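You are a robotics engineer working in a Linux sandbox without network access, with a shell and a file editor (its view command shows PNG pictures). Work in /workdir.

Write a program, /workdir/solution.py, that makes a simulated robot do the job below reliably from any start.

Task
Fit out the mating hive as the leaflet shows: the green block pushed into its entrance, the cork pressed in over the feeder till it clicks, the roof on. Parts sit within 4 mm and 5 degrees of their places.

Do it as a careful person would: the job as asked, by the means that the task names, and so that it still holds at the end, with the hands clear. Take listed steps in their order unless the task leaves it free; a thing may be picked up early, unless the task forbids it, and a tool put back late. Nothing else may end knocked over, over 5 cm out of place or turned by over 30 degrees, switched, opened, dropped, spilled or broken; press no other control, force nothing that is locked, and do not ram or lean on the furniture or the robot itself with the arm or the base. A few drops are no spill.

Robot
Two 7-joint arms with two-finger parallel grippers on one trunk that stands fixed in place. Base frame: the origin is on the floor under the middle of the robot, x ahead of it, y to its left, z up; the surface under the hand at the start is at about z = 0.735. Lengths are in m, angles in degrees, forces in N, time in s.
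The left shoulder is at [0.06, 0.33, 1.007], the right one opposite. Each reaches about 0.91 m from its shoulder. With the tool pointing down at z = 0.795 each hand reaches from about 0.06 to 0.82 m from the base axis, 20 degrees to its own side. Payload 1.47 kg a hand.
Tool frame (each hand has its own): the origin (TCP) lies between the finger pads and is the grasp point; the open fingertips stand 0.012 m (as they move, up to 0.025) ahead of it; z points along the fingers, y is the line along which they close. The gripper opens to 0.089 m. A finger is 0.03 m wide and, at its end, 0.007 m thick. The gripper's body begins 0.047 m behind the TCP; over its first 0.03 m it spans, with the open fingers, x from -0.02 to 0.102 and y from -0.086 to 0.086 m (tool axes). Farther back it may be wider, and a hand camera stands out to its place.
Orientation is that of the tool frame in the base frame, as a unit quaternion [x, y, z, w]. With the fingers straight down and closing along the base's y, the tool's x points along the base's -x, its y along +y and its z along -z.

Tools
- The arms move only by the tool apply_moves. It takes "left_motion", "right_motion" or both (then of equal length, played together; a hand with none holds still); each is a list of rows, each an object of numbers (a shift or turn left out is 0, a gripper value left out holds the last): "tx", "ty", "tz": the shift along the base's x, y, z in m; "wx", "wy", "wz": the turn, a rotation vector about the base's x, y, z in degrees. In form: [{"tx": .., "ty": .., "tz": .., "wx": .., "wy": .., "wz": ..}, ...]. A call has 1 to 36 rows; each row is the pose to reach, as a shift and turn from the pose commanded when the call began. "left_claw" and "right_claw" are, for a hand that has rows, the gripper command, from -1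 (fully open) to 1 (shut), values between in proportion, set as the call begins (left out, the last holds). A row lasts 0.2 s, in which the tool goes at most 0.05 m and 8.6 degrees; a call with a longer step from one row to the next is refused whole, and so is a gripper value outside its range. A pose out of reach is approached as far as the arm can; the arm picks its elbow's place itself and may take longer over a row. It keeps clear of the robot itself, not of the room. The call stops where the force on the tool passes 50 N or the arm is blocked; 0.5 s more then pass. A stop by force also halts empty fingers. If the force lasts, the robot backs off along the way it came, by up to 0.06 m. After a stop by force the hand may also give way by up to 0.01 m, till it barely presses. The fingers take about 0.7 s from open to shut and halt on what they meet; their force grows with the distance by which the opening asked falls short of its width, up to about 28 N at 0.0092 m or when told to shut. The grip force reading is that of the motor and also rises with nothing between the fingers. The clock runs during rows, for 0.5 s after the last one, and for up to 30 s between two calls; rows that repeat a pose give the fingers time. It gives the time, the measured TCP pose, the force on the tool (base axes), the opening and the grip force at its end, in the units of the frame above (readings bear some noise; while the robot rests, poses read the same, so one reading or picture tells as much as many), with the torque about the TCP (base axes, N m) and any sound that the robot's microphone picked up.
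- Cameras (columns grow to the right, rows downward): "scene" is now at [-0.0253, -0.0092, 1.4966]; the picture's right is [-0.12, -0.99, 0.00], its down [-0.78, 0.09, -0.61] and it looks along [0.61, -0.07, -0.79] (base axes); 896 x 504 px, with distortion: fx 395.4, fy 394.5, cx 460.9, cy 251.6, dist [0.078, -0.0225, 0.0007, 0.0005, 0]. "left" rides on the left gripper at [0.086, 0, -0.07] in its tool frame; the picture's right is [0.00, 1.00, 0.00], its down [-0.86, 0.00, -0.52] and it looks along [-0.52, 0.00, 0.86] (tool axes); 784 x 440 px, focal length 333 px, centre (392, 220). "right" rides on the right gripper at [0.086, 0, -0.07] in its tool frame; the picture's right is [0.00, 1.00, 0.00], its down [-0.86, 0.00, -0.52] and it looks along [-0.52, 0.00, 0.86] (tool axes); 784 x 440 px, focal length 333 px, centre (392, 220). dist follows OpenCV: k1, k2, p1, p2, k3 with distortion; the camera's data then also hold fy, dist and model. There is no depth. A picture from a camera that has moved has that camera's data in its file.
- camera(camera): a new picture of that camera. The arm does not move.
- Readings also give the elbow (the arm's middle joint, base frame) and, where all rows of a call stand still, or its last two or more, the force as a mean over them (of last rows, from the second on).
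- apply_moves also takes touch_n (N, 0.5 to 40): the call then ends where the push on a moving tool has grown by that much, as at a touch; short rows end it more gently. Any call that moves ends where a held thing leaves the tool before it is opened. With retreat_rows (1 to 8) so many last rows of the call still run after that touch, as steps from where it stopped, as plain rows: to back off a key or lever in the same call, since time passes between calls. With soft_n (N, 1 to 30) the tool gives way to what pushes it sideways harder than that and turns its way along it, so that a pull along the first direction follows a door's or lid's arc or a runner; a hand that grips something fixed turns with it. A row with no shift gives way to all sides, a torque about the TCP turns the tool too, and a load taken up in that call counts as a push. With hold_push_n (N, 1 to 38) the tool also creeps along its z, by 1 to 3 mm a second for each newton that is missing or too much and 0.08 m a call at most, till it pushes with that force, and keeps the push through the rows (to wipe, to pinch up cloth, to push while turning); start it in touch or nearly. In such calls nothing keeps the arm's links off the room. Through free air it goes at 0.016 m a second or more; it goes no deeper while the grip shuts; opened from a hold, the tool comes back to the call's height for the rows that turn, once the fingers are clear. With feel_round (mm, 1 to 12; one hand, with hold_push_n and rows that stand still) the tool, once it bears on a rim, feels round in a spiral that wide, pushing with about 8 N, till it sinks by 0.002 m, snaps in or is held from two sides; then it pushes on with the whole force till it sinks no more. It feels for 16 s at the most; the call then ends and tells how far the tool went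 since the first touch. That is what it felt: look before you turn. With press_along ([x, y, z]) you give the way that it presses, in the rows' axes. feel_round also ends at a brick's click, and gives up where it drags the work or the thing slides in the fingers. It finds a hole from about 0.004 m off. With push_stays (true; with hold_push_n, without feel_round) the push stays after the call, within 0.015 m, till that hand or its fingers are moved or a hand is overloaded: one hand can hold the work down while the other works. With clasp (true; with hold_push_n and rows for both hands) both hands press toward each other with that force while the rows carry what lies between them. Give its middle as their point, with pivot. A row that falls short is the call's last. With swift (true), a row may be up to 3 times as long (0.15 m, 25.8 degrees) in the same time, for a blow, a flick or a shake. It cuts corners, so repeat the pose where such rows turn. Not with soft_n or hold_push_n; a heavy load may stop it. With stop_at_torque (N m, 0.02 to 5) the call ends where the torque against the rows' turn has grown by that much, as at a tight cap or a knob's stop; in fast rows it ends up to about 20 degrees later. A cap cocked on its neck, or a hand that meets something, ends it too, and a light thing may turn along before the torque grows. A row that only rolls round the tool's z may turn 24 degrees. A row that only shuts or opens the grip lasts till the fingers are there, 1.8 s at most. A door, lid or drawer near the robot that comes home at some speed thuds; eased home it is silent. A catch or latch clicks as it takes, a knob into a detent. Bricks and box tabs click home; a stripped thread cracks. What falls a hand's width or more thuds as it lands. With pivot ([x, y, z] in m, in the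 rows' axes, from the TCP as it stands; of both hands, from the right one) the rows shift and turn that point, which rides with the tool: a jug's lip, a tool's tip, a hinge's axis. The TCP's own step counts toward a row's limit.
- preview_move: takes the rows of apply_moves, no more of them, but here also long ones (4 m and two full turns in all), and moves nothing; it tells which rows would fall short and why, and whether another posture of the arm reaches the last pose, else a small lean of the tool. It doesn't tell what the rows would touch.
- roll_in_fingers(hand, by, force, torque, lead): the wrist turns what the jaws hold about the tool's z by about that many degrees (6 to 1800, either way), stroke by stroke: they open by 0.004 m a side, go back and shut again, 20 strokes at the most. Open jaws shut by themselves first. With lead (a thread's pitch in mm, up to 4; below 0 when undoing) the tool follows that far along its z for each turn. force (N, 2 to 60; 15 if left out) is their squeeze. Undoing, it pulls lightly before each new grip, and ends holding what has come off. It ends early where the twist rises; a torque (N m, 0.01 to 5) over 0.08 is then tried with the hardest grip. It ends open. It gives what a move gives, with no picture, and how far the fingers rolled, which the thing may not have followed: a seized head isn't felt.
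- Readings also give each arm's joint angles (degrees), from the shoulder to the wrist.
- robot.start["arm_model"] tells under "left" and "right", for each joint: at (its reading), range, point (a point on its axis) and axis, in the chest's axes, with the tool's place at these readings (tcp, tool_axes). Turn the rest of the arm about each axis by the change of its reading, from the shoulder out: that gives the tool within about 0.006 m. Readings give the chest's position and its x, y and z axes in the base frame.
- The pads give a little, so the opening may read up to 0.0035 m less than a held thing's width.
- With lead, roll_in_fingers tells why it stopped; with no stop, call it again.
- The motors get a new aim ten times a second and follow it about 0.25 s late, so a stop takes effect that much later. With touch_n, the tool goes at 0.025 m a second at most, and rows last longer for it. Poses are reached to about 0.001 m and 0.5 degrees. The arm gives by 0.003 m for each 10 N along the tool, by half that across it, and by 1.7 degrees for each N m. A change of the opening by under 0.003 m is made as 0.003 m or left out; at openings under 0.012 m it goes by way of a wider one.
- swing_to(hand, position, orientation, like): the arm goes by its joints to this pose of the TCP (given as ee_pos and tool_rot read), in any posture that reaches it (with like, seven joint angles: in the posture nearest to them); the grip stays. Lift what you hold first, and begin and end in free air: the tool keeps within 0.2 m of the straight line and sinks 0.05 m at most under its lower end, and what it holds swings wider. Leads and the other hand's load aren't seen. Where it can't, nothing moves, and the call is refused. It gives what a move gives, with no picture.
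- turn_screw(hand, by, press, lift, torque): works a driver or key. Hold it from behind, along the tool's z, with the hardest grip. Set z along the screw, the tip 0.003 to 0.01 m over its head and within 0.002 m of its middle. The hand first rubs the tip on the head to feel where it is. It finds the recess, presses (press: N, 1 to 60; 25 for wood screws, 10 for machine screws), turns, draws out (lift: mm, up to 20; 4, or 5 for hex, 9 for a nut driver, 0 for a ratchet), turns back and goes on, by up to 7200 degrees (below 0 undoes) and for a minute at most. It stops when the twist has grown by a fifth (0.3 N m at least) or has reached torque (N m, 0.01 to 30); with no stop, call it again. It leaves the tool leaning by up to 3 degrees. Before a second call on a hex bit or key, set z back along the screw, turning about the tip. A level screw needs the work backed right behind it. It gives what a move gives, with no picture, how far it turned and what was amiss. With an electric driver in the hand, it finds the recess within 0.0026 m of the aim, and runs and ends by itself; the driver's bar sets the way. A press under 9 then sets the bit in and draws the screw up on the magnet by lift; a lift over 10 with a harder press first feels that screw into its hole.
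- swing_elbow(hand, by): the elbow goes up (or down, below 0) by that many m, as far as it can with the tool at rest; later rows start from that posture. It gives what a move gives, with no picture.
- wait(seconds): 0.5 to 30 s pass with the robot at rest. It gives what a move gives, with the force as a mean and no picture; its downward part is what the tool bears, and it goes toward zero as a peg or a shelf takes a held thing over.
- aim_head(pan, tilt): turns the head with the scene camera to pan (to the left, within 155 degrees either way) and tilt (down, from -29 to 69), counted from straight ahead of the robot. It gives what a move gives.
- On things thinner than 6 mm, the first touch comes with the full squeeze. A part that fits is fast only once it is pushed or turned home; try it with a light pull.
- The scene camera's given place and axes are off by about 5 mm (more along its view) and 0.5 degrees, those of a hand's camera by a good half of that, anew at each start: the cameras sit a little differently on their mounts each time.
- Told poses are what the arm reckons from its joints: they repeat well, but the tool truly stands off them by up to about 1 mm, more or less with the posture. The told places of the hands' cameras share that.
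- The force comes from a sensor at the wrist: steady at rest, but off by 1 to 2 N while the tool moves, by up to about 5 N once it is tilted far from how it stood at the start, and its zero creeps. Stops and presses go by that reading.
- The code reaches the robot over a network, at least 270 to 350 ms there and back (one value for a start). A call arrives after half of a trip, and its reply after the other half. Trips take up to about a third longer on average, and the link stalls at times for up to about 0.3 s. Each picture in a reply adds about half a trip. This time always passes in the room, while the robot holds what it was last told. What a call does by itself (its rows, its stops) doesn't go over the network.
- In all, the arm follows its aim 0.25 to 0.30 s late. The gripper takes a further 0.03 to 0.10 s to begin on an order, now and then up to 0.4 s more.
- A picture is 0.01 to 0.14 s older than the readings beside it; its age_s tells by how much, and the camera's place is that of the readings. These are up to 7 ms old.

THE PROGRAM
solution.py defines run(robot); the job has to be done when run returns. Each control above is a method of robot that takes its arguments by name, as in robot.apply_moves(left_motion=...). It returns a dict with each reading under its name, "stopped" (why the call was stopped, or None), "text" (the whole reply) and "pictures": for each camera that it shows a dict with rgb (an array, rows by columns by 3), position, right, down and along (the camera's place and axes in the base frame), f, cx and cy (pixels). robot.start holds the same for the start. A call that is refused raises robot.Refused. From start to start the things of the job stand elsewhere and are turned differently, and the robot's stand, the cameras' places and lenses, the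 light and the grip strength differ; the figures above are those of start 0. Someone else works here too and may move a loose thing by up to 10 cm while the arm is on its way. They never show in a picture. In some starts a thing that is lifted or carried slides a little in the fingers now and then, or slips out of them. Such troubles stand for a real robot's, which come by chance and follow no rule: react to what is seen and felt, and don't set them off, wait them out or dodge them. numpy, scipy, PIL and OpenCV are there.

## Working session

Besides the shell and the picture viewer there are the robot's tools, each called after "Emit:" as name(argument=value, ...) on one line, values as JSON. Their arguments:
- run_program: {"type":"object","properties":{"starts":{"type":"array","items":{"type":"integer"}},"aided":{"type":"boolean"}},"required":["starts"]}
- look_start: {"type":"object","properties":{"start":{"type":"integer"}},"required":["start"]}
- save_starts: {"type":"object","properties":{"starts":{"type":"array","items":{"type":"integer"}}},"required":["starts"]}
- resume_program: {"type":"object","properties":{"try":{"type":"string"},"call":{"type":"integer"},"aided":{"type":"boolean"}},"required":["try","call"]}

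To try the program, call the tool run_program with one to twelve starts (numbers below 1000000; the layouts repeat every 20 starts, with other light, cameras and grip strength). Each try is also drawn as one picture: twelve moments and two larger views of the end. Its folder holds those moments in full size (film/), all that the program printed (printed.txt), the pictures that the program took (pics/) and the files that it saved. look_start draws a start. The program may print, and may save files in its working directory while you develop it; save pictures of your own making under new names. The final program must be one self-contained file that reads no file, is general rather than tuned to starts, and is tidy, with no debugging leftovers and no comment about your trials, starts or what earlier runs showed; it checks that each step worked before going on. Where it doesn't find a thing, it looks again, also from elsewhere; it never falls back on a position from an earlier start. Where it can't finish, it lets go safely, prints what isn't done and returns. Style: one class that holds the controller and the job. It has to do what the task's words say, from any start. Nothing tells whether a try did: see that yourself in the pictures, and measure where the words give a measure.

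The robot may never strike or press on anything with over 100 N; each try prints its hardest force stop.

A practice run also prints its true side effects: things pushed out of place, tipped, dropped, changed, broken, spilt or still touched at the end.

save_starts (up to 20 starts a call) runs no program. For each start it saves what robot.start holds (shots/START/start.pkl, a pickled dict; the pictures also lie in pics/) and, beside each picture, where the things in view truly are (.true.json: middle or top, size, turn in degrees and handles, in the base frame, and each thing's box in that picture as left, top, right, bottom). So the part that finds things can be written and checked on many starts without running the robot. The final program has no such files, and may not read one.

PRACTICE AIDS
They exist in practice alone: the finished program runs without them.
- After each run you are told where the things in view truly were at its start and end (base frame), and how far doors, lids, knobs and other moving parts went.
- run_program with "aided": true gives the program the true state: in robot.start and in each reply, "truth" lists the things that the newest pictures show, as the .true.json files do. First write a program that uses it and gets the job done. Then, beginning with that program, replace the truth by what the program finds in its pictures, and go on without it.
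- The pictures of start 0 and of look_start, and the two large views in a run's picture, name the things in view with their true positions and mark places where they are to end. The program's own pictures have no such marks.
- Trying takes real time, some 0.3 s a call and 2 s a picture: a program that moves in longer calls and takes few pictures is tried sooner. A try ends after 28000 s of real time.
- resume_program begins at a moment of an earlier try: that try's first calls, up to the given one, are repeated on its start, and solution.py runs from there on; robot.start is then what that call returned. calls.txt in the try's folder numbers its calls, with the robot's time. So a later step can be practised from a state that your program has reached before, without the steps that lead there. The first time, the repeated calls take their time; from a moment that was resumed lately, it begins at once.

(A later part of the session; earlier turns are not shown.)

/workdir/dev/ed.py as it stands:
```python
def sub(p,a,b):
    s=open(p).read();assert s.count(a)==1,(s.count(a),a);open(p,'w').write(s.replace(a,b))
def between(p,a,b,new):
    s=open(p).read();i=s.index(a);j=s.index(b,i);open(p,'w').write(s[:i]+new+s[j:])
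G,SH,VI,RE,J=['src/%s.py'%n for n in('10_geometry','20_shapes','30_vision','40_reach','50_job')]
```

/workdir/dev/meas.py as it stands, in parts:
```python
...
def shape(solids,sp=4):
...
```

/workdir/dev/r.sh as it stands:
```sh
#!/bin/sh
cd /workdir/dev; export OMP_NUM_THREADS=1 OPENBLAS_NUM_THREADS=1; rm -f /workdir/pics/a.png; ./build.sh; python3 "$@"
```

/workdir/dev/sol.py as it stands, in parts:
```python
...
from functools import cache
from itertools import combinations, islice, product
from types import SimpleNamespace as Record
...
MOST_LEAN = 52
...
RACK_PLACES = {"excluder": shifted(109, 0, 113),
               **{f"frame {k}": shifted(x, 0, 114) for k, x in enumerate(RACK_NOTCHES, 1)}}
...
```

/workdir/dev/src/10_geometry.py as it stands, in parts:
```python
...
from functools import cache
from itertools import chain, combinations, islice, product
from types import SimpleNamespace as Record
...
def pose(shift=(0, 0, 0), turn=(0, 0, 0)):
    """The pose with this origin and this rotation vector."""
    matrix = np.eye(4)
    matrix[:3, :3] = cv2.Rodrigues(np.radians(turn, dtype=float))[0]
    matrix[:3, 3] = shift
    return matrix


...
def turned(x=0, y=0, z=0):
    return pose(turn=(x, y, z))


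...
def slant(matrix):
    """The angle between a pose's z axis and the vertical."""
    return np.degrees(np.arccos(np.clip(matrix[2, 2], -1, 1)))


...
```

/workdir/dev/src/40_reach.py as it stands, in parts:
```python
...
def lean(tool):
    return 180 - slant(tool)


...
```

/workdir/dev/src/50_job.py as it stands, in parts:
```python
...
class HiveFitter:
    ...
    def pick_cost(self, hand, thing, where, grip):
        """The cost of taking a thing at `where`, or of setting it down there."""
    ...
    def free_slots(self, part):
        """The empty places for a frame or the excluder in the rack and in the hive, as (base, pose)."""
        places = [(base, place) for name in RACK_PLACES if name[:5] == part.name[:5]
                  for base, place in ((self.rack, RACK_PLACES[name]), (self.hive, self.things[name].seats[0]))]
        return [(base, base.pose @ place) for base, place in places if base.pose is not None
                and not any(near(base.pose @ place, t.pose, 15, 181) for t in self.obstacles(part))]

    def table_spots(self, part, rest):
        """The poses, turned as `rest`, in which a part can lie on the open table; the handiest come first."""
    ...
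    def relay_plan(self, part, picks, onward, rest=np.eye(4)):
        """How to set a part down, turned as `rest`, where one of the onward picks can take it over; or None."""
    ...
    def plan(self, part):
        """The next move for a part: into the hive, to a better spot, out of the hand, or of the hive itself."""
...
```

```bash
cd /workdir/dev; sed -n 451,900p src/50_job.py
```

```text
    def pick_cost(self, hand, thing, where, grip):
        """The cost of taking a thing at `where`, or of setting it down there."""
        tool = where @ grip.tool
        if strain(hand.side, tool) == np.inf:
            return np.inf
        around = self.obstacles(thing) + [Record(shape=self.whole(thing), pose=where)]
        top = self.cruising(approach(tool, grip), thing, grip.tool)
        return (tool[2, 1] / 0.3) ** 2 + self.effort(hand, [tool, approach(tool, grip)], top, grip.opening, around)

    def seat_cost(self, hand, part, seat, grip):
        where = self.hive.pose @ seat
        before = where @ shifted(y=-22) if part.name == "block" else raised(where, 25)
        if (grip.slanted or strain(hand.side, where @ grip.tool) == np.inf
                or self.crowded(part.shape, before, 4, part, self.hive)):
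            return np.inf
        top = self.cruising(before @ grip.tool, part, grip.tool)
        return self.effort(hand, [where @ grip.tool, before @ grip.tool], top, grip.width + 5, self.obstacles(part))

    def crowded(self, shape, where, margin, *but):
        """Whether a shape in this pose comes within a margin of the known things, but for the given ones."""
        points = carried(where, shape.points)
        return any(room(points, t.shape, t.pose) < margin or room(carried(t.pose, t.shape.points), shape, where, 1) < 0
                   for t in self.obstacles(*but))

    def on_ground(self, points):
        """Whether all the points lie over the charted ground."""
        cells = np.clip(np.round((points - CELLS[0, 0])[:, 1::-1] / 10), 0, np.array(self.ground.shape) - 1)
        return self.ground[tuple(cells.astype(int).T)].all()

    def picks(self, thing):
        """The ways to take a thing as it lies, the best first."""
        holder = self.holder(thing)
        if holder:
            return [Record(hand=holder, grip=changed(holder.grip, tool=holder.grasp), cost=0.0)]
        found = [Record(hand=hand, grip=grip, cost=grip.cost + self.pick_cost(hand, thing, thing.pose, grip))
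                 for hand, grip in product(self.hands, thing.grips + thing.rescue * thing.fallen)]
        return sorted((pick for pick in found if pick.cost < np.inf), key=lambda pick: pick.cost)

    def direct_plan(self, part, picks):
        """The best of the picks with which the part can go into the hive, with its seat; or None."""
        best = None
        for pick, seat in product(picks, part.seats):
            if best and pick.cost > best.cost - 0.5:
                break
            cost = pick.cost + self.seat_cost(pick.hand, part, seat, pick.grip)
            if cost < (best.cost if best else np.inf):
                best = Record(thing=part, hand=pick.hand, grip=pick.grip, seat=seat, spot=None, cost=cost)
        return best

    def free_slots(self, part):
        """The empty places for a frame or the excluder in the rack and in the hive, as (base, pose)."""
        places = [(base, place) for name in RACK_PLACES if name[:5] == part.name[:5]
                  for base, place in ((self.rack, RACK_PLACES[name]), (self.hive, self.things[name].seats[0]))]
        return [(base, base.pose @ place) for base, place in places if base.pose is not None
                and not any(near(base.pose @ place, t.pose, 15, 181) for t in self.obstacles(part))]

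    def table_spots(self, part, rest):
        """The poses, turned as `rest`, in which a part can lie on the open table; the handiest come first."""
        corners = carried(rest, part.shape.corners - part.shape.middle)
        rest = raised(rest, TABLE - corners[:, 2].min()) @ pose(-part.shape.middle)
        cells = CELLS[::4, ::4][self.ground[::4, ::4] > np.ptp(corners[:, :2], axis=0).min() / 2 + 10, :2]
        cells = cells[np.argsort(norm(cells - self.hive.pose[:2, 3], axis=1) + norm(cells - (400, 0), axis=1))]
        spots = (shifted(*cell) @ turned(z=yaw) @ rest for cell in cells for yaw in range(0, 360, 45))
        return (spot for spot in spots
                if self.on_ground(carried(spot, part.shape.corners)) and not self.crowded(part.shape, spot, 20, part))

    def parking_plans(self, part, picks, rest=np.eye(4)):
        """For each free slot and spot, the best of the picks with which a part can be set down, turned as `rest`."""
        picks = [pick for pick in picks if lean(rest @ pick.grip.tool) < MOST_LEAN][:20]
        middle = pose(part.shape.middle)
        slots = [(base, slot @ turned(z=turn) @ middle @ rest @ inv(middle), picks)
                 for base, slot in self.free_slots(part) for turn in part.turns]
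        if part.name == "excluder":
            places = [slot for slot in slots if slot[0] is self.rack]
        else:
            square = [pick for pick in picks if not (pick.grip.slanted or pick.hand.doubts or slant(rest) > 1)]
            places = chain(((base, spot, square) for base, spot, _ in slots),
                           ((None, spot, picks) for spot in islice(self.table_spots(part, rest), 240)))
        for base, spot, able in places if picks else []:
            risk = 4 * (part.name in RACK_PLACES and not base)
            plans = [Record(thing=part, hand=p.hand, grip=p.grip, base=base, spot=spot,
                            cost=p.cost + risk + self.pick_cost(p.hand, part, spot, p.grip)) for p in able]
            yield from [plan for plan in sorted(plans, key=lambda plan: plan.cost)[:1] if plan.cost < np.inf]

    def relay_plan(self, part, picks, onward, rest=np.eye(4)):
        """How to set a part down, turned as `rest`, where one of the onward picks can take it over; or None."""
        onward = [pick for pick in onward if lean(rest @ pick.grip.tool) < MOST_LEAN]
        options = []
        for plan in self.parking_plans(part, picks, rest) if onward else []:
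            plan.cost += min(p.cost + self.pick_cost(p.hand, part, plan.spot, p.grip) for p in onward)
            if plan.cost < np.inf:
                options.append(plan)
            if len(options) == 10:
                break
        return min(options, key=lambda plan: plan.cost, default=None)

    def all_picks(self, grips):
        return [Record(hand=hand, grip=grip, cost=grip.cost) for hand, grip in product(self.hands, grips)]

    def part_plan(self, part):
        """How to bring a part into the hive, or else to a spot from which it can go there; or None."""
        picks = self.picks(part)
        onward = (self.direct_plan(part, [pick]) for pick in self.all_picks(part.grips))
        return self.direct_plan(part, picks) or self.relay_plan(part, picks, filter(None, onward))

    def righting_plan(self, part):
        """How to stand a held or fallen part upright on the table, if need be by way of its side; or None."""
        picks = self.picks(part)
        onward = self.all_picks(grip for grip in part.rescue if lean(grip.tool) < MOST_LEAN)
        by_side = (self.relay_plan(part, picks, onward, rest) for rest in part.sides)
        return next(self.parking_plans(part, picks), None) or next(filter(None, by_side), None)

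    def room_plan(self, part):
        """The least slide of the hive after which the part can be fitted, or None."""
        here, picks = self.hive.pose, self.picks(self.hive)
        moves = product(range(-125, 126, 25), range(-125, 126, 25), (0, 14, -14, 28, -28, 45, -45, 65, -65, 90, -90))
        for x, y, turn in sorted(moves, key=lambda m: np.hypot(m[0] / 45, m[1] / 45) ** 2 + (m[2] / 28) ** 2)[1:]:
            way = [between(here, spun(shifted(x, y) @ here, turn), share) for share in (1, 0.8, 0.6, 0.4, 0.2)]
            if (not self.on_ground(carried(way[0], self.hive.shape.corners))
                    or any(self.crowded(self.hive.shape, p, 8 if p is way[0] else 2, self.hive) for p in way)):
                continue
            able = (p for p in picks if all(self.pick_cost(p.hand, self.hive, w, p.grip) < np.inf for w in way))
            pick = next(able, None)
            if pick and all(self.fits_with_hive_at(part, where) for where in way[:2]):
                return Record(thing=self.hive, hand=pick.hand, grip=pick.grip, base=None, spot=way[0], cost=pick.cost)
        return None

    def fits_with_hive_at(self, part, where):
        here = self.hive.pose
        self.put(self.hive, where)
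        plan = self.part_plan(part) or part.fallen and self.righting_plan(part)
        self.put(self.hive, here)
        return bool(plan)

    def plan(self, part):
        """The next move for a part: into the hive, to a better spot, out of the hand, or of the hive itself."""
        missing = [t.name for t in (self.hive, self.rack, part) if t.pose is None]
        if missing:
            raise Setback(f"the {missing[0]} can't be found")
        holder = self.holder(part)
        plan = holder and holder.doubts and self.righting_plan(part) or self.part_plan(part)
        if not plan and (holder or part.fallen):
            plan = self.righting_plan(part)
        if not plan and not holder:
            plan = self.room_plan(part)
        if not plan:
            raise Setback(f"there is no room to fit the {part.name}")
        return plan

    # ---- handling

    def take(self, hand, thing, grip):
        """Looks at a thing from above and, unless it lies otherwise than planned, closes the fingers on it."""
        planned = thing.pose
        self.observe(self.look_at(hand, thing, planned @ grip.tool), thing)
        if len(thing.turns) > 2:
            thing.pose = thing.pose @ turned(z=yaw_of(inv(thing.pose) @ planned))
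        if not near(thing.pose, planned, 6, 4):
            return False
        goal = thing.pose @ grip.tool
        entry = approach(goal, grip)
        self.travel(hand, entry if norm((entry - goal)[:2, 3]) > 1 else self.above(hand, goal), grip.opening)
        if not self.sink(hand, goal, step=2.0 if grip.slanted else 5.0) and not near(hand.pose, goal, 2.5, 3):
            self.move(hand, [raised(entry, max(0, hand.pose[2, 3] - goal[2, 3]))], step=10)
            raise self.snag(goal, f"the fingers met something on their way to the {thing.name}")
        self.set_fingers(hand, 0)
        if not max(grip.width - 5, 0.6) < hand.opening < grip.width + 3:
            self.set_fingers(hand, grip.opening)
            self.move(hand, [entry], step=10)
            raise self.lose(thing, f"the fingers missed the {thing.name}", thing.fallen or bool(thing.base))
        off = inv(goal) @ hand.pose
        hand.holds, hand.grip = thing, grip
        hand.grasp = grip.tool @ pose(off[:3, 3] * (1, 0, 1), turn_of(off) * (0, 1, 0))
        loose, thing.base, thing.fallen = thing.fallen or thing.name == "block", None, False
        if loose:
            self.work_free(hand)
        return True

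    def work_free(self, hand):
        """Draws the held part sideways where it would rub on other things on its way up."""
        part = hand.holds
        points = np.vstack([carried(part.pose, part.shape.points),
                            carried(hand.pose, finger_shape(round(hand.grip.width)).points)])

        def rubbing(shift):
            way = [(*shift * share, 1) for share in (0.3, 0.6, 1)] + [(*shift, z) for z in (6, 15, 30, 60, 90)]
            return norm(shift) / 5 + sum(4 - room(points + p, t.shape, t.pose, 4) for p in way for t in self.obstacles(part))

        shifts = [size * turned(z=yaw)[:2, 0] for size in (0, 6, 12, 24) for yaw in yaw_of(part.pose) + np.arange(0, 360, 45)]
        shift = min(shifts, key=rubbing)
        if shift.any():
            self.nudge(hand, (*shift, 0.5), step=2)

    def let_go(self, hand):
        hand.holds, hand.doubts = None, False
        self.set_fingers(hand, hand.grip.width + 5)
        self.move(hand, [approach(pose(hand.offset) @ hand.aim, hand.grip)], step=8)
        self.rise(hand)

    def peeking(self, hand, tool):
        """A pose beside this one from which the camera sees past the held part."""
        part = hand.holds
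        sides = [self.above(hand, tool @ shifted(y=way * part.aside)) for way in (-1, 1)]
        return min(sides, key=lambda side: strain(hand.side, side) + norm(side[:2, 3] - SHOULDERS[hand.side][:2]) / 100
                   + 9 * self.crowded(part.shape, side @ inv(hand.grasp), 12, part))

    def line_up(self, hand, base, place):
        """Brings the held part above a place in the hive or the rack, checking both by sight."""
        for _ in range(3):
            goal = self.above(hand, base.pose @ place @ hand.grasp)
            self.travel(hand, self.peeking(hand, goal) if hand.holds.aside else goal)
            view = self.look(hand.side)
            self.observe_held(view, hand)
            self.observe(view, base)
            if near(goal, self.above(hand, base.pose @ place @ hand.grasp), 10, 4):
                return
            if base is self.hive and self.seat_cost(hand, hand.holds, place, self.picks(hand.holds)[0].grip) == np.inf:
                break
        raise Setback(f"the {hand.holds.name} can't be lined up")

    def look_again(self, hand, base):
        """Renews the poses of the held part and its goal from close by, as far as they show."""
        view = self.look(hand.side)
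        self.observe_held(view, hand)
        result = self.confirm(view, base)
        if result and near(result.pose, base.pose, 6, 3):
            self.put(base, result.pose)

    def jiggle(self, hand):
        """Circles with a light push, wider and wider, till a part that rests on an edge sinks. Tells if it did."""
        start, angles = pose(hand.offset) @ hand.aim, np.radians(np.arange(0, 541, 30))
        for radius in (1.8, 3.0, 4.2):
            circle = [shifted(radius * np.cos(a), radius * np.sin(a), -2.2) @ start for a in angles]
            self.move(hand, circle + [raised(start, -2.2)] * 2)
            if hand.pose[2, 3] < start[2, 3] - 1.3:
                return True
        return False

    def lower_into(self, hand, base, place):
        """Lowers the held part till it rests in its place, feeling about for the way in."""
        part = hand.holds
        for _ in range(2):
            self.line_up(hand, base, place)
            self.travel(hand, self.above(hand, base.pose @ place @ hand.grasp))
            if part.name.startswith("frame") and self.sink(hand, base.pose @ raised(place, 32) @ hand.grasp):
                self.look_again(hand, base)
            goal = base.pose @ place @ hand.grasp
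            self.move(hand, [raised(goal, hand.pose[2, 3] - goal[2, 3])], step=10)
            for _ in range(4):
                if self.sink(hand, raised(goal, -9), 3.5, 3.5):
                    break
                if hand.pose[2, 3] - goal[2, 3] < part.slack:
                    return self.let_go(hand)
                if not self.jiggle(hand):
                    break
        hand.doubts = True
        raise self.snag(goal, f"the {part.name} doesn't go into its place")

    def slide_block(self, hand, seat):
        """Sets the block on the landing board and slides its tongue into the entrance."""
        before = shifted(y=-22) @ seat
        self.line_up(hand, self.hive, seat)
        self.travel(hand, self.hive.pose @ raised(before, 6) @ hand.grasp)
        self.look_again(hand, self.hive)
        self.move(hand, [self.hive.pose @ raised(before, 4) @ hand.grasp], step=3)
        in_air = self.sink(hand, self.hive.pose @ raised(before, -6) @ hand.grasp, 2, 1.2)
        if in_air or hand.holds.pose[2, 3] > (self.hive.pose @ seat)[2, 3] + 5:
            hand.doubts = True
            raise Setback("the block doesn't come to rest on the landing board")
        self.nudge(hand, 23 * self.hive.pose[:3, 1] + (0, 0, 0.3), step=2)
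        self.let_go(hand)

    def push_block(self, hand, seat):
        """Pushes the block home from behind with shut fingers."""
        block = self.things["block"]
        gap = (seat - inv(self.hive.pose) @ block.pose)[1, 3]
        back = pose(-(gap + 8) * self.hive.pose[:3, 1])
        ends = [self.hive.pose @ seat @ grip.tool for grip in grips((0, -33, 17), 0, 0, 0, (-8, -16, -22, 15, 30))]
        costs = [apart(end, hand.pose)[1] / 30
                 + self.effort(hand, [end, back @ end], self.cruising(back @ end), 0, self.obstacles(block)) for end in ends]
        if min(costs) == np.inf:
            raise Setback("there is no room behind the block")
        end = ends[np.argmin(costs)]
        self.travel(hand, back @ end, 0)
        self.move(hand, [end], step=1.5)
        self.nudge(hand, -6 * self.hive.pose[:3, 1], step=3)
        block.pose = self.hive.pose @ seat

    def press_cork(self, hand, seat):
        """Presses the cork down with shut fingers, harder and harder till it clicks."""
        top = self.hive.pose @ seat @ shifted(z=24)
        tools = [top @ turned(z=yaw) @ DOWN @ turned(y=tilt) @ shifted(x=12 * np.sign(tilt), z=-fingertip(0))
                 for yaw in range(0, 360, 30) for tilt in (0, 12, 24)]
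        tool = min(tools, key=lambda t: lean(t) / 6 + apart(t, hand.pose)[1] / 90
                   + self.effort(hand, [raised(t, 6)], raised(t, 60), 0, self.obstacles()))
        self.travel(hand, raised(tool, 25), 0)
        rest = hand.force
        if self.sink(hand, raised(tool, -6), 3, 2):
            raise Setback("the cork isn't in the hole")
        pressing = True
        while pressing and not self.clicked and norm(hand.force - rest) < 47 and hand.pose[2, 3] > tool[2, 3] - 12:
            pressing = self.nudge(hand, (0, 0, -1.5 if norm(hand.force - rest) > 32 else -4), step=2)
        self.nudge(hand, (0, 0, 50), step=8)

    def inspect(self, hand, part, seat):
        """Looks at a part that has been let go in the hive, and gives its pose there."""
        view = self.look_at(hand, part, raised(hand.pose, -35))
        hive = self.confirm(view, self.hive)
        if hive:
            self.put(self.hive, hive.pose)
        views = [self.past_things(view, part)]
        results = [match(views, part.shape, self.hive.pose @ seat, SEATED, (5, 3, 2, 2)),
                   match(views, part.shape, part.pose, (5, 5, 1, 0.5, 0.5, 2), (16, 8, 4, 2)),
                   match(views, part.shape, part.pose, ANYHOW, (20, 10, 5, 2))]
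        bottom = carried(self.hive.pose @ seat, part.shape.corners)[:, 2].min()
        results = results[:2] + [r for r in results[2:] if carried(r.pose, part.shape.corners)[:, 2].min() > bottom - 3]
        result = next(r for r in results if r.count >= 0.8 * max(r.count for r in results))
        if part.name == "board":
            result = right_way_round(views, part.shape, result)
        if result.share < 0.3:
            raise self.lose(part, f"the {part.name} didn't stay in the hive")
        part.pose = result.pose
        return inv(self.hive.pose) @ part.pose

    def fit_block(self, hand, block, seat):
        self.slide_block(hand, seat)
        place = self.inspect(hand, block, seat)
        for _ in range(3):
            if near(place, seat, 1.8, 3) or abs((place - seat)[0, 3]) > 5:
                break
            self.push_block(hand, seat)
            before, place = place, self.inspect(hand, block, seat)
            if near(place, before, 1.5, 5):
                break
        return place

    def fit_cork(self, hand, cork, seat):
        """Puts the cork into the board's hole and presses it; the click tells that it is home."""
        board = self.things["board"]
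        place, self.clicked = board.place @ inv(board.seats[0]) @ seat, False
        self.lower_into(hand, self.hive, place)
        for _ in range(3):
            if not self.clicked and near(self.inspect(hand, cork, place), place, 6, 181):
                self.press_cork(hand, place)
        if not self.clicked:
            raise self.lose(cork, "the cork doesn't click")
        return place

    def fit(self, hand, seat):
        """Puts the held part into its seat and checks that it sits there."""
        part = hand.holds
        if part.name == "block":
            place = self.fit_block(hand, part, seat)
        elif part.name == "cork":
            place = seat = self.fit_cork(hand, part, seat)
        else:
            self.lower_into(hand, self.hive, seat)
            place = self.inspect(hand, part, seat)
        place[2, 3] = max(place[2, 3], seat[2, 3])
        cocked = part.aside and np.ptp(carried(place, box(100, 60, [0]))[:, 2]) > 4
        if cocked or not near(place, seat, 3.5, 4):
            raise self.lose(part, f"the {part.name} doesn't sit right")
        part.base, part.place, part.fitted = self.hive, place, True

    def set_down(self, hand, base, spot):
        """Sets the held part down on the table or in a slot, or slides the held hive."""
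        thing = hand.holds
        if thing is self.hive:
            self.move(hand, [spot @ hand.grasp], step=8)
            self.let_go(hand)
            self.observe(self.look_at(hand, thing, hand.pose), thing)
        elif base:
            place = inv(base.pose) @ spot
            self.lower_into(hand, base, place)
            thing.base, thing.place, thing.fallen = base, place, bool(slant(spot) > 10)
            self.follow()
        else:
            self.travel(hand, self.above(hand, spot @ hand.grasp))
            self.observe_held(self.look(hand.side), hand)
            goal = spot @ hand.grasp
            self.travel(hand, self.above(hand, goal))
            in_air = self.sink(hand, raised(goal, 8), 3) and self.sink(hand, raised(goal, -12), 1.5, 1.5)
            if in_air or not near(hand.pose, goal, 18, 5):
                raise self.snag(goal, f"the {thing.name} can't be set down there", 2)
            self.let_go(hand)
            thing.pose, thing.fallen = spot, thing.name in RACK_PLACES or bool(slant(spot) > 10)

    def carry_out(self, plan):
        self.park(self.other(plan.hand))
        if plan.hand.elbow_roll > 60 and not plan.hand.holds:
            self.park(plan.hand)
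        if plan.hand.holds or self.take(plan.hand, plan.thing, plan.grip):
            if plan.spot is None:
                self.fit(plan.hand, plan.seat)
            else:
                self.set_down(plan.hand, plan.base, plan.spot)

    def install(self, part):
        """Works on a part till it is fitted; after a setback it looks over the table and plans anew."""
        self.snags, setbacks, unsure = [], 0, self.ground is None
        for _ in range(24):
            try:
                if unsure:
                    self.survey()
                unsure = False
                self.carry_out(self.plan(part))
            except (Setback, self.robot.Refused):
                setbacks, unsure = setbacks + 1, True
                if setbacks == 8:
                    raise
            if part.fitted:
                return
        raise Setback(f"the {part.name} can't be brought to the hive")

    def order_notches(self):
        """Gives the notches farthest from the rack to the first frames, so the nearer stay free to pass them on."""
        frames = [part for part in self.parts if part.name.startswith("frame")]
        seats = sorted((f.seats for f in frames), key=lambda s: -apart(self.hive.pose @ s[0], self.rack.pose)[0])
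        for frame, frame_seats in zip(frames, seats):
            frame.seats = frame_seats

    def clear_off(self, hand):
        """Sets down what a hand still holds, if need be right where it is, and takes the hand away."""
        with suppress(Setback, self.robot.Refused):
            if hand.holds and hand.holds.seats and self.hive.pose is not None:
                for plan in islice(self.parking_plans(hand.holds, self.picks(hand.holds)), 1):
                    self.set_down(hand, plan.base, plan.spot)
        with suppress(Setback, self.robot.Refused):
            if hand.holds:
                self.sink(hand, raised(hand.pose, TABLE - hand.pose[2, 3]))
                self.let_go(hand)
        with suppress(Setback, self.robot.Refused):
            self.park(hand)

    def run(self):
        try:
            for part in self.parts:
                if part.name == "frame 1":
                    self.order_notches()
                if not part.fitted:
                    self.install(part)
        except (Setback, self.robot.Refused) as setback:
            print(f"Stopped: {setback}. Not fitted: {', '.join(p.name for p in self.parts if not p.fitted)}.")
        for hand in sorted(self.hands, key=lambda hand: not hand.holds):
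            self.clear_off(hand)


def run(robot):
    HiveFitter(robot).run()
```

```bash
cd /workdir/dev; cat > e.py <<'EOF'
from ed import *
sub(G,"from itertools import chain, combinations, islice, product","from itertools import combinations, islice, product")
between(J,"    def parking_plans(","    def relay_plan(",'''    def parking_places(self, part, picks, rest):
        """Where a part can be set down, turned as `rest`: the base, the pose and the picks that are fit for it."""
        middle, thin = pose(part.shape.middle), part.name == "excluder"
        square = [pick for pick in picks if not (pick.grip.slanted or pick.hand.doubts or slant(rest) > 1)]
        for (base, slot), turn in product(self.free_slots(part), part.turns):
            if base is self.rack or not thin:
                yield base, slot @ turned(z=turn) @ middle @ rest @ inv(middle), picks if thin else square
        if not thin:
            yield from ((None, spot, picks) for spot in islice(self.table_spots(part, rest), 240))

    def parking_plans(self, part, picks, rest=np.eye(4)):
        """For each free slot and spot, the best of the picks with which a part can be set down, turned as `rest`."""
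        picks = [pick for pick in picks if lean(rest @ pick.grip.tool) < MOST_LEAN][:20]
        for base, spot, able in self.parking_places(part, picks, rest) if picks else []:
            risk = 4 * (part.name in RACK_PLACES and not base)
            plans = [Record(thing=part, hand=p.hand, grip=p.grip, base=base, spot=spot,
                            cost=p.cost + risk + self.pick_cost(p.hand, part, spot, p.grip)) for p in able]
            yield from [plan for plan in sorted(plans, key=lambda plan: plan.cost)[:1] if plan.cost < np.inf]

''')
EOF
python3 e.py; cat cases.py rq.py rs.py t3.py; time ./r.sh cases.py
```

```text
from rq import *
import time,sys
CASES=[('20.31',189,'frame 3'),('21.21',597,'frame 4'),('18.9',191,'frame 2'),('18.17',530,'frame 1'),('18.17',537,'frame 3'),('18.17',611,'frame 4'),
 ('21.23',161,'excluder'),('18.13',71,'excluder'),('18.17',127,'excluder'),('18.19',118,'excluder'),('20.21',169,'excluder'),('18.9',471,'roof')]
def case(run,k,n):
    J=state(run,k);t=J.things[n]
    if t.pose is None:
        import re
        l=[l for l in open(folder(run)+'/dev.txt') if re.match(rf'\s*{k} t\d+ PIN {n}',l)][0]
        v=[float(x) for x in re.findall(r'-?\d+\.\d+',l.split('] [')[1].split(']')[0])];t.pose=pose(v[:3],v[3:]);t.fallen=True
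    return J,t
if __name__=='__main__':
  ims=[]
  for run,k,n in CASES:
    J,t=case(run,k,n);t0=time.time();picks=J.picks(t)
    try: p=J.plan(t);r=f'{p.thing.name} {p.hand.side} lean {lean(p.grip.tool):.0f} '+('seat' if p.spot is None else 'slant %.0f'%slant(p.spot))
    except Setback as e: r='NONE'
    print(run,k,n,len(picks),'picks',r,'%.0fs'%(time.time()-t0),flush=True)
    if len(sys.argv)>1: ims.append(tag(side(J,carried(t.pose,t.shape.middle),25,40,size=(440,330)),f'{run} {k}'))
  if ims: mont(ims,'a.png',4)
# rq: job state from a snapshot, for offline planning
from rs import *
from top import top
def state(run,k):
    S=pickle.load(open(folder(run)+'/snaps.pkl','rb'));J=HiveFitter(Fake(shot(0)[0]));restore(J,S[min(k,max(S))]);J.snags=[];return J
def side(J,c,az,el=25,R=520,size=(520,380),tool=None):
    """a shaded picture of the known things, seen from a direction"""
    T=pose(c,(0,0,az))@turned(z=-90)@turned(x=-90-el)@shifted(z=-R)
    v=Record(pose=T,focal=np.array([700.,700]),centre=np.array(size)/2,size=np.array(size))
    px=pixel_grid((0,0),v.size-1,1);rays=rays_through(v,px.reshape(-1,2));D=np.full(len(rays),np.inf);im=np.full((len(rays),3),70.)
    C=dict(blue=(90,140,220),red=(220,40,40),green=(30,170,60),yellow=(230,210,40),wax=(220,160,20),steel=(190,200,210),white=(240,240,240),black=(25,25,25),beech=(190,130,90),felt=(80,120,110))
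    items=[(t.shape,t.pose) for t in J.obstacles()]+([(make_shape(finger_solids(tool[1])+wrist_solids()),tool[0])] if tool else [])
    for sh,P in items:
        d,f=cast(sh,inv(T)@P,rays);m=d<D;D[m]=d[m]
        col=np.array([C.get(n,(220,190,130)) for n in COLOURS])[sh.colours[f[m]]]
        im[m]=col*(0.65+0.35*(sh.normals[f[m]]@P[:3,:3].T@unit(np.array([.3,.5,.8]))))[:,None]
    return im.reshape(size[1],size[0],3).astype(np.uint8)
# replay from snapshots: at(run,k) -> job state just before call k's picture is used, and the view
from lg import *
from tr import *
import pickle
np.set_printoptions(suppress=True,linewidth=200,precision=2)
_c={}
class Fake:
    def __init__(s,d): s.start=d
def restore(J,blob):
    d=pickle.loads(blob)
    for n,t in d['things'].items():
        vars(J.things[n]).update(t)
        if t['base']: J.things[n].base=J.things[t['base']]
    for h,v in zip(J.hands,d['hands']):
        vars(h).update(v); h.holds=J.things[h.holds] if h.holds else None
    vars(J).update(d['rest']);J.casts={k:np.r_[v[:3],0] for k,v in J.casts.items()};J.ground=old_ground(J.ground)
def data(run):
    if run not in _c:
        L=load(run);_c.clear();_c[run]=(L,pickle.load(open(folder(run)+'/snaps.pkl','rb')),HiveFitter(Fake(L[0][2])))
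    return _c[run]
def at(run,k):
    L,S,J=data(run);restore(J,S[k-1])
    v=None
    for c,p in L[k][2]['pictures'].items():
        v=J.view_of(c,p);v.raw=p['rgb'];v.k=k;v.cam=c;v.truth=L[k][2].get('truth');v.hand=J.hands[c=='right']
    return J,v
def tp(v): return truthposes(v.truth['things'] if isinstance(v.truth,dict) else v.truth)
def overlay(v,items,c=None,half=110,sc=3,found=False):
    """items: (shape,pose,hiders); crop round world point c"""
    u=v.size/2 if c is None else project(v,carried(inv(v.pose),c))
    w,h=(half,half) if np.isscalar(half) else half
    M=np.array([[sc,0,-(u[0]-w)*sc],[0,sc,-(u[1]-h)*sc]],float)
    im=cv2.warpAffine(v.raw,M,(int(2*w*sc),int(2*h*sc)),flags=cv2.INTER_CUBIC)
    im=np.clip(255*(im/255.)**0.75,0,255).astype(np.uint8)
    for shape,T,hid in items:
        e=expected_edges(changed(v,hiders=hid),shape,inv(v.pose)@T)
        for p in e.pixels:
            q=M@np.r_[p,1];cv2.circle(im,(int(round(q[0])),int(round(q[1]))),1,(255,0,0),-1)
    return tag(im,v.k)
from tr import *
import time,sys
class Fake:
    def __init__(s,d): s.start=d
def job(i):
    d,P=shot(i);J=HiveFitter(Fake(d))
    LF=json.load(open('leaf.json'))
    if str(i) in LF: P.update(truthposes([LF[str(i)]]))
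    if 'leaflet' not in P: P['leaflet']=pose((P['rack'][0,3]+235,-150,735),(0,0,-90))
    for k,T in P.items():
        if k[:5] not in('frame','exclu'):J.things[k].pose=T
    J.follow()
    J.ground=old_ground(ConvexHull(np.vstack([carried(t.pose,t.shape.corners)[:,:2] for t in J.obstacles()])))
    return J
def sim(J):
    line='';t0=time.time()
    for p in J.parts:
        if p.name=='frame 1':J.order_notches()
        for k in range(5):
            try: pl=J.plan(p)
            except Setback as e: line+=p.name+' NONE | ';break
            if pl.thing is J.hive:
                D=pl.spot-J.hive.pose;line+=f'[hive {pl.hand.side[0].upper()} {D[0,3]:.0f},{D[1,3]:.0f},{yaw_of(inv(J.hive.pose)@pl.spot):.0f}] ';J.put(J.hive,pl.spot);continue
            line+=p.name[:2]+p.name[-1]+f' {pl.hand.side[0].upper()}{"*" if pl.spot is not None else ""}{lean(pl.grip.tool):.0f} {pl.cost:.1f}| '
            if pl.spot is None:break
            p.base=pl.base;p.pose=pl.spot;p.place=pl.base and inv(pl.base.pose)@pl.spot
        p.base,p.place=J.hive,p.seats[0];J.follow()
    return line+'%.0fs'%(time.time()-t0)
if __name__=='__main__':
  for i in map(int,sys.argv[1:]): print(i,sim(job(i)),flush=True)
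20.31 189 frame 3 116 picks frame 3 right lean 90 slant 90 2s
21.21 597 frame 4 37 picks frame 4 left lean 115 slant 90 2s
18.9 191 frame 2 46 picks frame 2 left lean 90 slant 90 2s
18.17 530 frame 1 84 picks frame 1 left lean 90 slant 90 2s
18.17 537 frame 3 117 picks frame 3 right lean 50 slant 0 2s
18.17 611 frame 4 86 picks frame 4 left lean 90 slant 90 3s
21.23 161 excluder 2 picks hive right lean 0 slant 0 5s
18.13 71 excluder 35 picks excluder right lean 30 seat 0s
18.17 127 excluder 0 picks NONE 16s
18.19 118 excluder 0 picks NONE 6s
20.21 169 excluder 0 picks NONE 5s
18.9 471 roof 0 picks NONE 9s
real	0m59.349s
user	0m58.929s
sys	0m0.210s
```

```bash
cd /workdir/dev; cat drv.py rec.py drop0.py snap.py st.py a1.py
```

```text
_S=Setback
class Setback(RuntimeError):
    def __init__(s,m):
        super().__init__(m); m and say('!! SETBACK',len(_R.log)-1,m)
class Dev(HiveFitter):
    def n(s): return f'{len(s.robot.log)-1} t{s.robot.t:.0f}'
    def survey(s,*a,**k):
        t0=_tm.process_time();super().survey(*a,**k)
        say(s.n(),'survey cpu %.0f'%(_tm.process_time()-t0),'; '.join(f'{t.name} {versus(s.robot,t)}' for t in s.things.values() if not t.base))
    def plan(s,part):
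        t0=_tm.process_time();p=super().plan(part)
        say(s.n(),'PLAN',part.name,':',p.thing.name,p.hand.side,'lean %.0f cost %.1f'%(lean(p.grip.tool),p.cost),'' if p.spot is None else 'to '+six(p.spot),'cpu %.0f'%(_tm.process_time()-t0))
        return p
    def confirm(s,view,thing):
        r=super().confirm(view,thing);s.robot.last=r;return r
    def observe(s,view,thing):
        old=thing.pose;super().observe(view,thing);r=s.robot.last
        say('  ',s.n(),'obs',thing.name,'moved %.1f %.1f'%apart(old,thing.pose),'SEARCHED' if not r else 'sh %.2f col %.2f n %d'%(r.share,r.colour,r.count),versus(s.robot,thing))
    def observe_held(s,view,hand):
        old=hand.grasp;super().observe_held(view,hand)
        say('  ',s.n(),'held',six(inv(hand.grasp)@old),'w%.1f'%hand.opening,versus(s.robot,hand.holds))
    def pin_down(s,part,views,point):
        t0=_tm.process_time();p=super().pin_down(part,views,point)
        say('  ',s.n(),'PIN',part.name,point,None if p is None else six(p)+' slant %.0f '%slant(p)+versus(s.robot,changed(part,pose=p)),'cpu %.0f'%(_tm.process_time()-t0));return p
    def take(s,hand,thing,grip):
        r=super().take(hand,thing,grip);say('  ',s.n(),'took' if r else 'REPLAN','w%.1f'%hand.opening,hand.force);return r
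    def let_go(s,hand):
        say('  ',s.n(),'let go at',six(inv(s.hive.pose)@hand.holds.pose) if s.hive.pose is not None else '',hand.force);super().let_go(hand)
    def inspect(s,hand,part,*a):
        p=super().inspect(hand,part,*a);say('  ',s.n(),'inspect',six(p),versus(s.robot,part),'| hive',versus(s.robot,s.hive));return p
def run(robot):
    global _R
    np.set_printoptions(suppress=True, linewidth=170,precision=1)
    _R=robot=Rec(robot)
    try:
        J=globals().get('Drop',Dev)(robot)
        if 'SNAP' in globals(): restore(J,SNAP); J.take_in(robot.start)
        robot.job=J
        if 'SNAP' in globals(): J.parts=J.parts
        J.run(); say(J.n(),'END' if all(p.fitted for p in J.parts) else 'GAVE UP')
    except Exception:
        say(_tb.format_exc()[-900:]); print('failed')
    finally: robot.save()

import pickle as _pk, time as _tm, traceback as _tb
_out=open('dev.txt','w')
def say(*a):
    print(*a,file=_out,flush=True)
class Rec:
    """dev only: logs every call and reply"""
    def __init__(s,robot):
        s._r=robot; s.start=robot.start; s.Refused=robot.Refused; s.log=[('start',{},s._slim(robot.start))]; s.job=None; s.snaps={}; s.truth=robot.start.get('truth'); s.t=0
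    def _slim(s,o):
        d=dict(o); d['pictures']={c:{k:(v if k!='rgb' else cv2.imencode('.png',v)[1]) for k,v in p.items()} for c,p in o.get('pictures',{}).items()}
        return d
    def snap(s):
        J=s.job
        if J: s.snaps[len(s.log)-1]=_pk.dumps(dict(things={n:{k:(v.name if k=='base' and v else v) for k,v in vars(t).items() if k not in('shape','grips','rescue','turns','solids','sides')} for n,t in J.things.items()},
            hands=[{k:(v.name if k=='holds' and v else v) for k,v in vars(h).items()} for h in J.hands],
            rest={k:v for k,v in vars(J).items() if k not in('robot','things','hands','hive','rack','leaflet','parts','reply') and not callable(v)}))
    def __getattr__(s,n):
        f=getattr(s._r,n)
        def g(**kw):
            s.snap()
            try: o=f(**kw)
            except s.Refused as e:
                say('   REFUSED',len(s.log),n,str(e)[:150])
                s.log.append((n,kw,{'refused':str(e),'pictures':{}})); raise
            if o.get('truth'): s.truth=o['truth']
            s.t=o.get('time_s',s.t)
            if o.get('heard'): say('   HEARD',len(s.log),o['heard'])
            if o.get('stopped') and 'as much as was asked' not in str(o['stopped']): say('   STOP',len(s.log),str(o['stopped'])[:150])
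            s.log.append((n,kw,s._slim(o))); return o
        return g
    def save(s):
        _pk.dump(s.snaps,open('snaps.pkl','wb'))
        for i in range(0,len(s.log),150): _pk.dump(s.log[i:i+150],open('log%s.pkl'%('_%02d'%(i//150) if i else ''),'wb'))
def restore(J,blob):
    import base64,zlib
    d=_pk.loads(zlib.decompress(base64.b64decode(blob)) if blob[:1]!=b'\x80' else blob)
    for n,t in d['things'].items():
        vars(J.things[n]).update(t)
        if t['base']: J.things[n].base=J.things[t['base']]
    for h,v in zip(J.hands,d['hands']):
        vars(h).update(v); h.holds=J.things[h.holds] if h.holds else None
    vars(J).update(d['rest']);J.casts={k:np.r_[v[:3],0] for k,v in J.casts.items()};J.ground=old_ground(J.ground)
_NAMES={'hive':'hive box','excluder':'queen excluder','feeder':'feeder tub','block':'entrance block','board':'crown board','roof':'hive roof','cork':'cork','leaflet':'hive leaflet','frame':'wax frame'}
def versus(R,t):
    """error of a believed pose against the truth"""
    if t.pose is None: return 'None'
    if not R.truth: return ''
    T=R.truth['things'] if isinstance(R.truth,dict) else R.truth
    T=[x for x in T if x['name']==_NAMES.get(t.name.split()[0])]
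    if not T: return 'no truth'
    c=carried(t.pose,t.shape.middle)
    x=min(T,key=lambda x:norm(np.array(x['centre'])*1000-c));d=c-np.array(x['centre'])*1000
    m=360/len(t.turns)
    return 'err %.1f %.1f %.1f yaw %.1f tilt %s'%(*d,(yaw_of(t.pose)-x['yaw']+m/2)%m-m/2,x['tilt'])
def six(T): return '[%.1f %.1f %.1f | %.1f %.1f %.1f]'%(*T[:3,3],*turn_of(T))
def old_ground(H):
    if not isinstance(H,ConvexHull): return H
    among=np.max(CELLS[...,:2]@H.equations[:,:2].T+H.equations[:,2],axis=-1)<20
    beside=(np.abs(CELLS[...,0]-H.min_bound[0]-150)<150)&(CELLS[...,1]<H.max_bound[1]+180)&(CELLS[...,1]>H.min_bound[1]-60)
    return 10*cv2.distanceTransform((among|beside).astype(np.uint8),cv2.DIST_L2,5)

class Drop(Dev):
    """opens the fingers once at a random moment of a carry"""
    def __init__(s,robot):
        super().__init__(robot);s.dropped=[]
        s.rng=np.random.default_rng(SALT+int(np.asarray(robot.start['pictures']['scene']['rgb'],int).sum()%100000) if robot.start.get('pictures') else SALT)
        s.pending=None
    def take(s,hand,thing,grip):
        r=super().take(hand,thing,grip)
        if r and thing.seats and thing.name not in s.dropped:
            s.dropped.append(thing.name)
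            if s.rng.random()<CHANCE.get(thing.name[:5],0): s.pending=s.rng.random()*1.15-0.15
        return r
    def travel(s,hand,goal,opening=None):
        if s.pending is None or not hand.holds: return super().travel(hand,goal,opening)
        share,s.pending=s.pending,None
        s.rise(hand)
        R=s.robot;real=R.apply_moves
        def split(**kw):
            del R.apply_moves
            key=hand.side+'_motion';rows=kw[key];k=max(0,int(share*len(rows)))
            P=[np.eye(4)]+[pose([r[c] for c in('tx','ty','tz')],[r[c] for c in('wx','wy','wz')]) for r in rows]
            if k: real(**{key:rows[:k]})
            rest=[dict(zip(('tx','ty','tz','wx','wy','wz'),np.r_[(p-P[k])[:3,3],turn_of(p@inv(P[k]))].tolist())) for p in P[k+1:k+4]]
            real(**{key:rest,hand.side+'_claw':float(1-2*min(hand.grip.width+12,OPEN)/OPEN)})
            o=dict(real(**{key:[dict(tx=0)]*3,hand.side+'_claw':1.0}));o['stopped']='the held thing left the tool'
            say('   DROPPED',hand.holds.name,'row',k,'of',len(rows));return o
        R.apply_moves=split
        super().travel(hand,goal,opening)
    def install(s,part):
        try: super().install(part)
        except Setback as e:
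            say('!! SETBACK GIVE UP',part.name,e)
            for h in s.hands: s.clear_off(h)
import sys,glob,pickle,base64,zlib
from lg import folder
print('SNAP =',base64.b64encode(zlib.compress(pickle.load(open(folder(sys.argv[1])+'/snaps.pkl','rb'))[int(sys.argv[2])])))
# st.py RUN : one line a start with the true end state, plus the setbacks
import sys,glob,re,json
for d in sorted(glob.glob(f'/workdir/runs/{int(sys.argv[1]):03d}_*'),key=lambda d:int(d.split('start')[-1])):
    t=open(d+'/dev.txt').read().splitlines()
    print(d.split('/')[-1],t[-1] if 'END' in t[-1] else 'FAIL '+[l for l in t if l.strip()][-1][:120])
    for l in t:
        if re.search(r'DROPPED|PIN|SETBACK|STOP|REFUSED|SEARCHED|HEARD(?! \d+ snap)|PLAN.*: hive',l): print('    ',l.strip()[:170])
# attempts per part
import glob,re,sys
for d in sorted(glob.glob(f'/workdir/runs/{int(sys.argv[1]):03d}_*'),key=lambda d:int(d.split('start')[-1])):
    out=[];n=0;cur=None
    for l in open(d+'/dev.txt'):
        m=re.search(r'PLAN (.*?) : (.*?) (left|right) lean (\d+)',l)
        if m: cur=m.group(2)[:2]+m.group(2)[-1]+m.group(4)+('*' if ' to ' in l else '');n=0
        if 'obs hive' in l or 'obs rack' in l: n+=1
        if 'let go' in l: out.append(f'{cur}:{n}')
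        if 'SETBACK' in l: out.append(f'{cur}:{n}!')
    print(d.split('start')[-1],' '.join(out))
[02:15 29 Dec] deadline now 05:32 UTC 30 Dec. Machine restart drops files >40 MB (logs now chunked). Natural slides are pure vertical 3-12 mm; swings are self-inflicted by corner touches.
 lead-in replaced by jiggle (circles, 2.2 mm preload): e5.py harness 29/30. src_v21 = before that.
```

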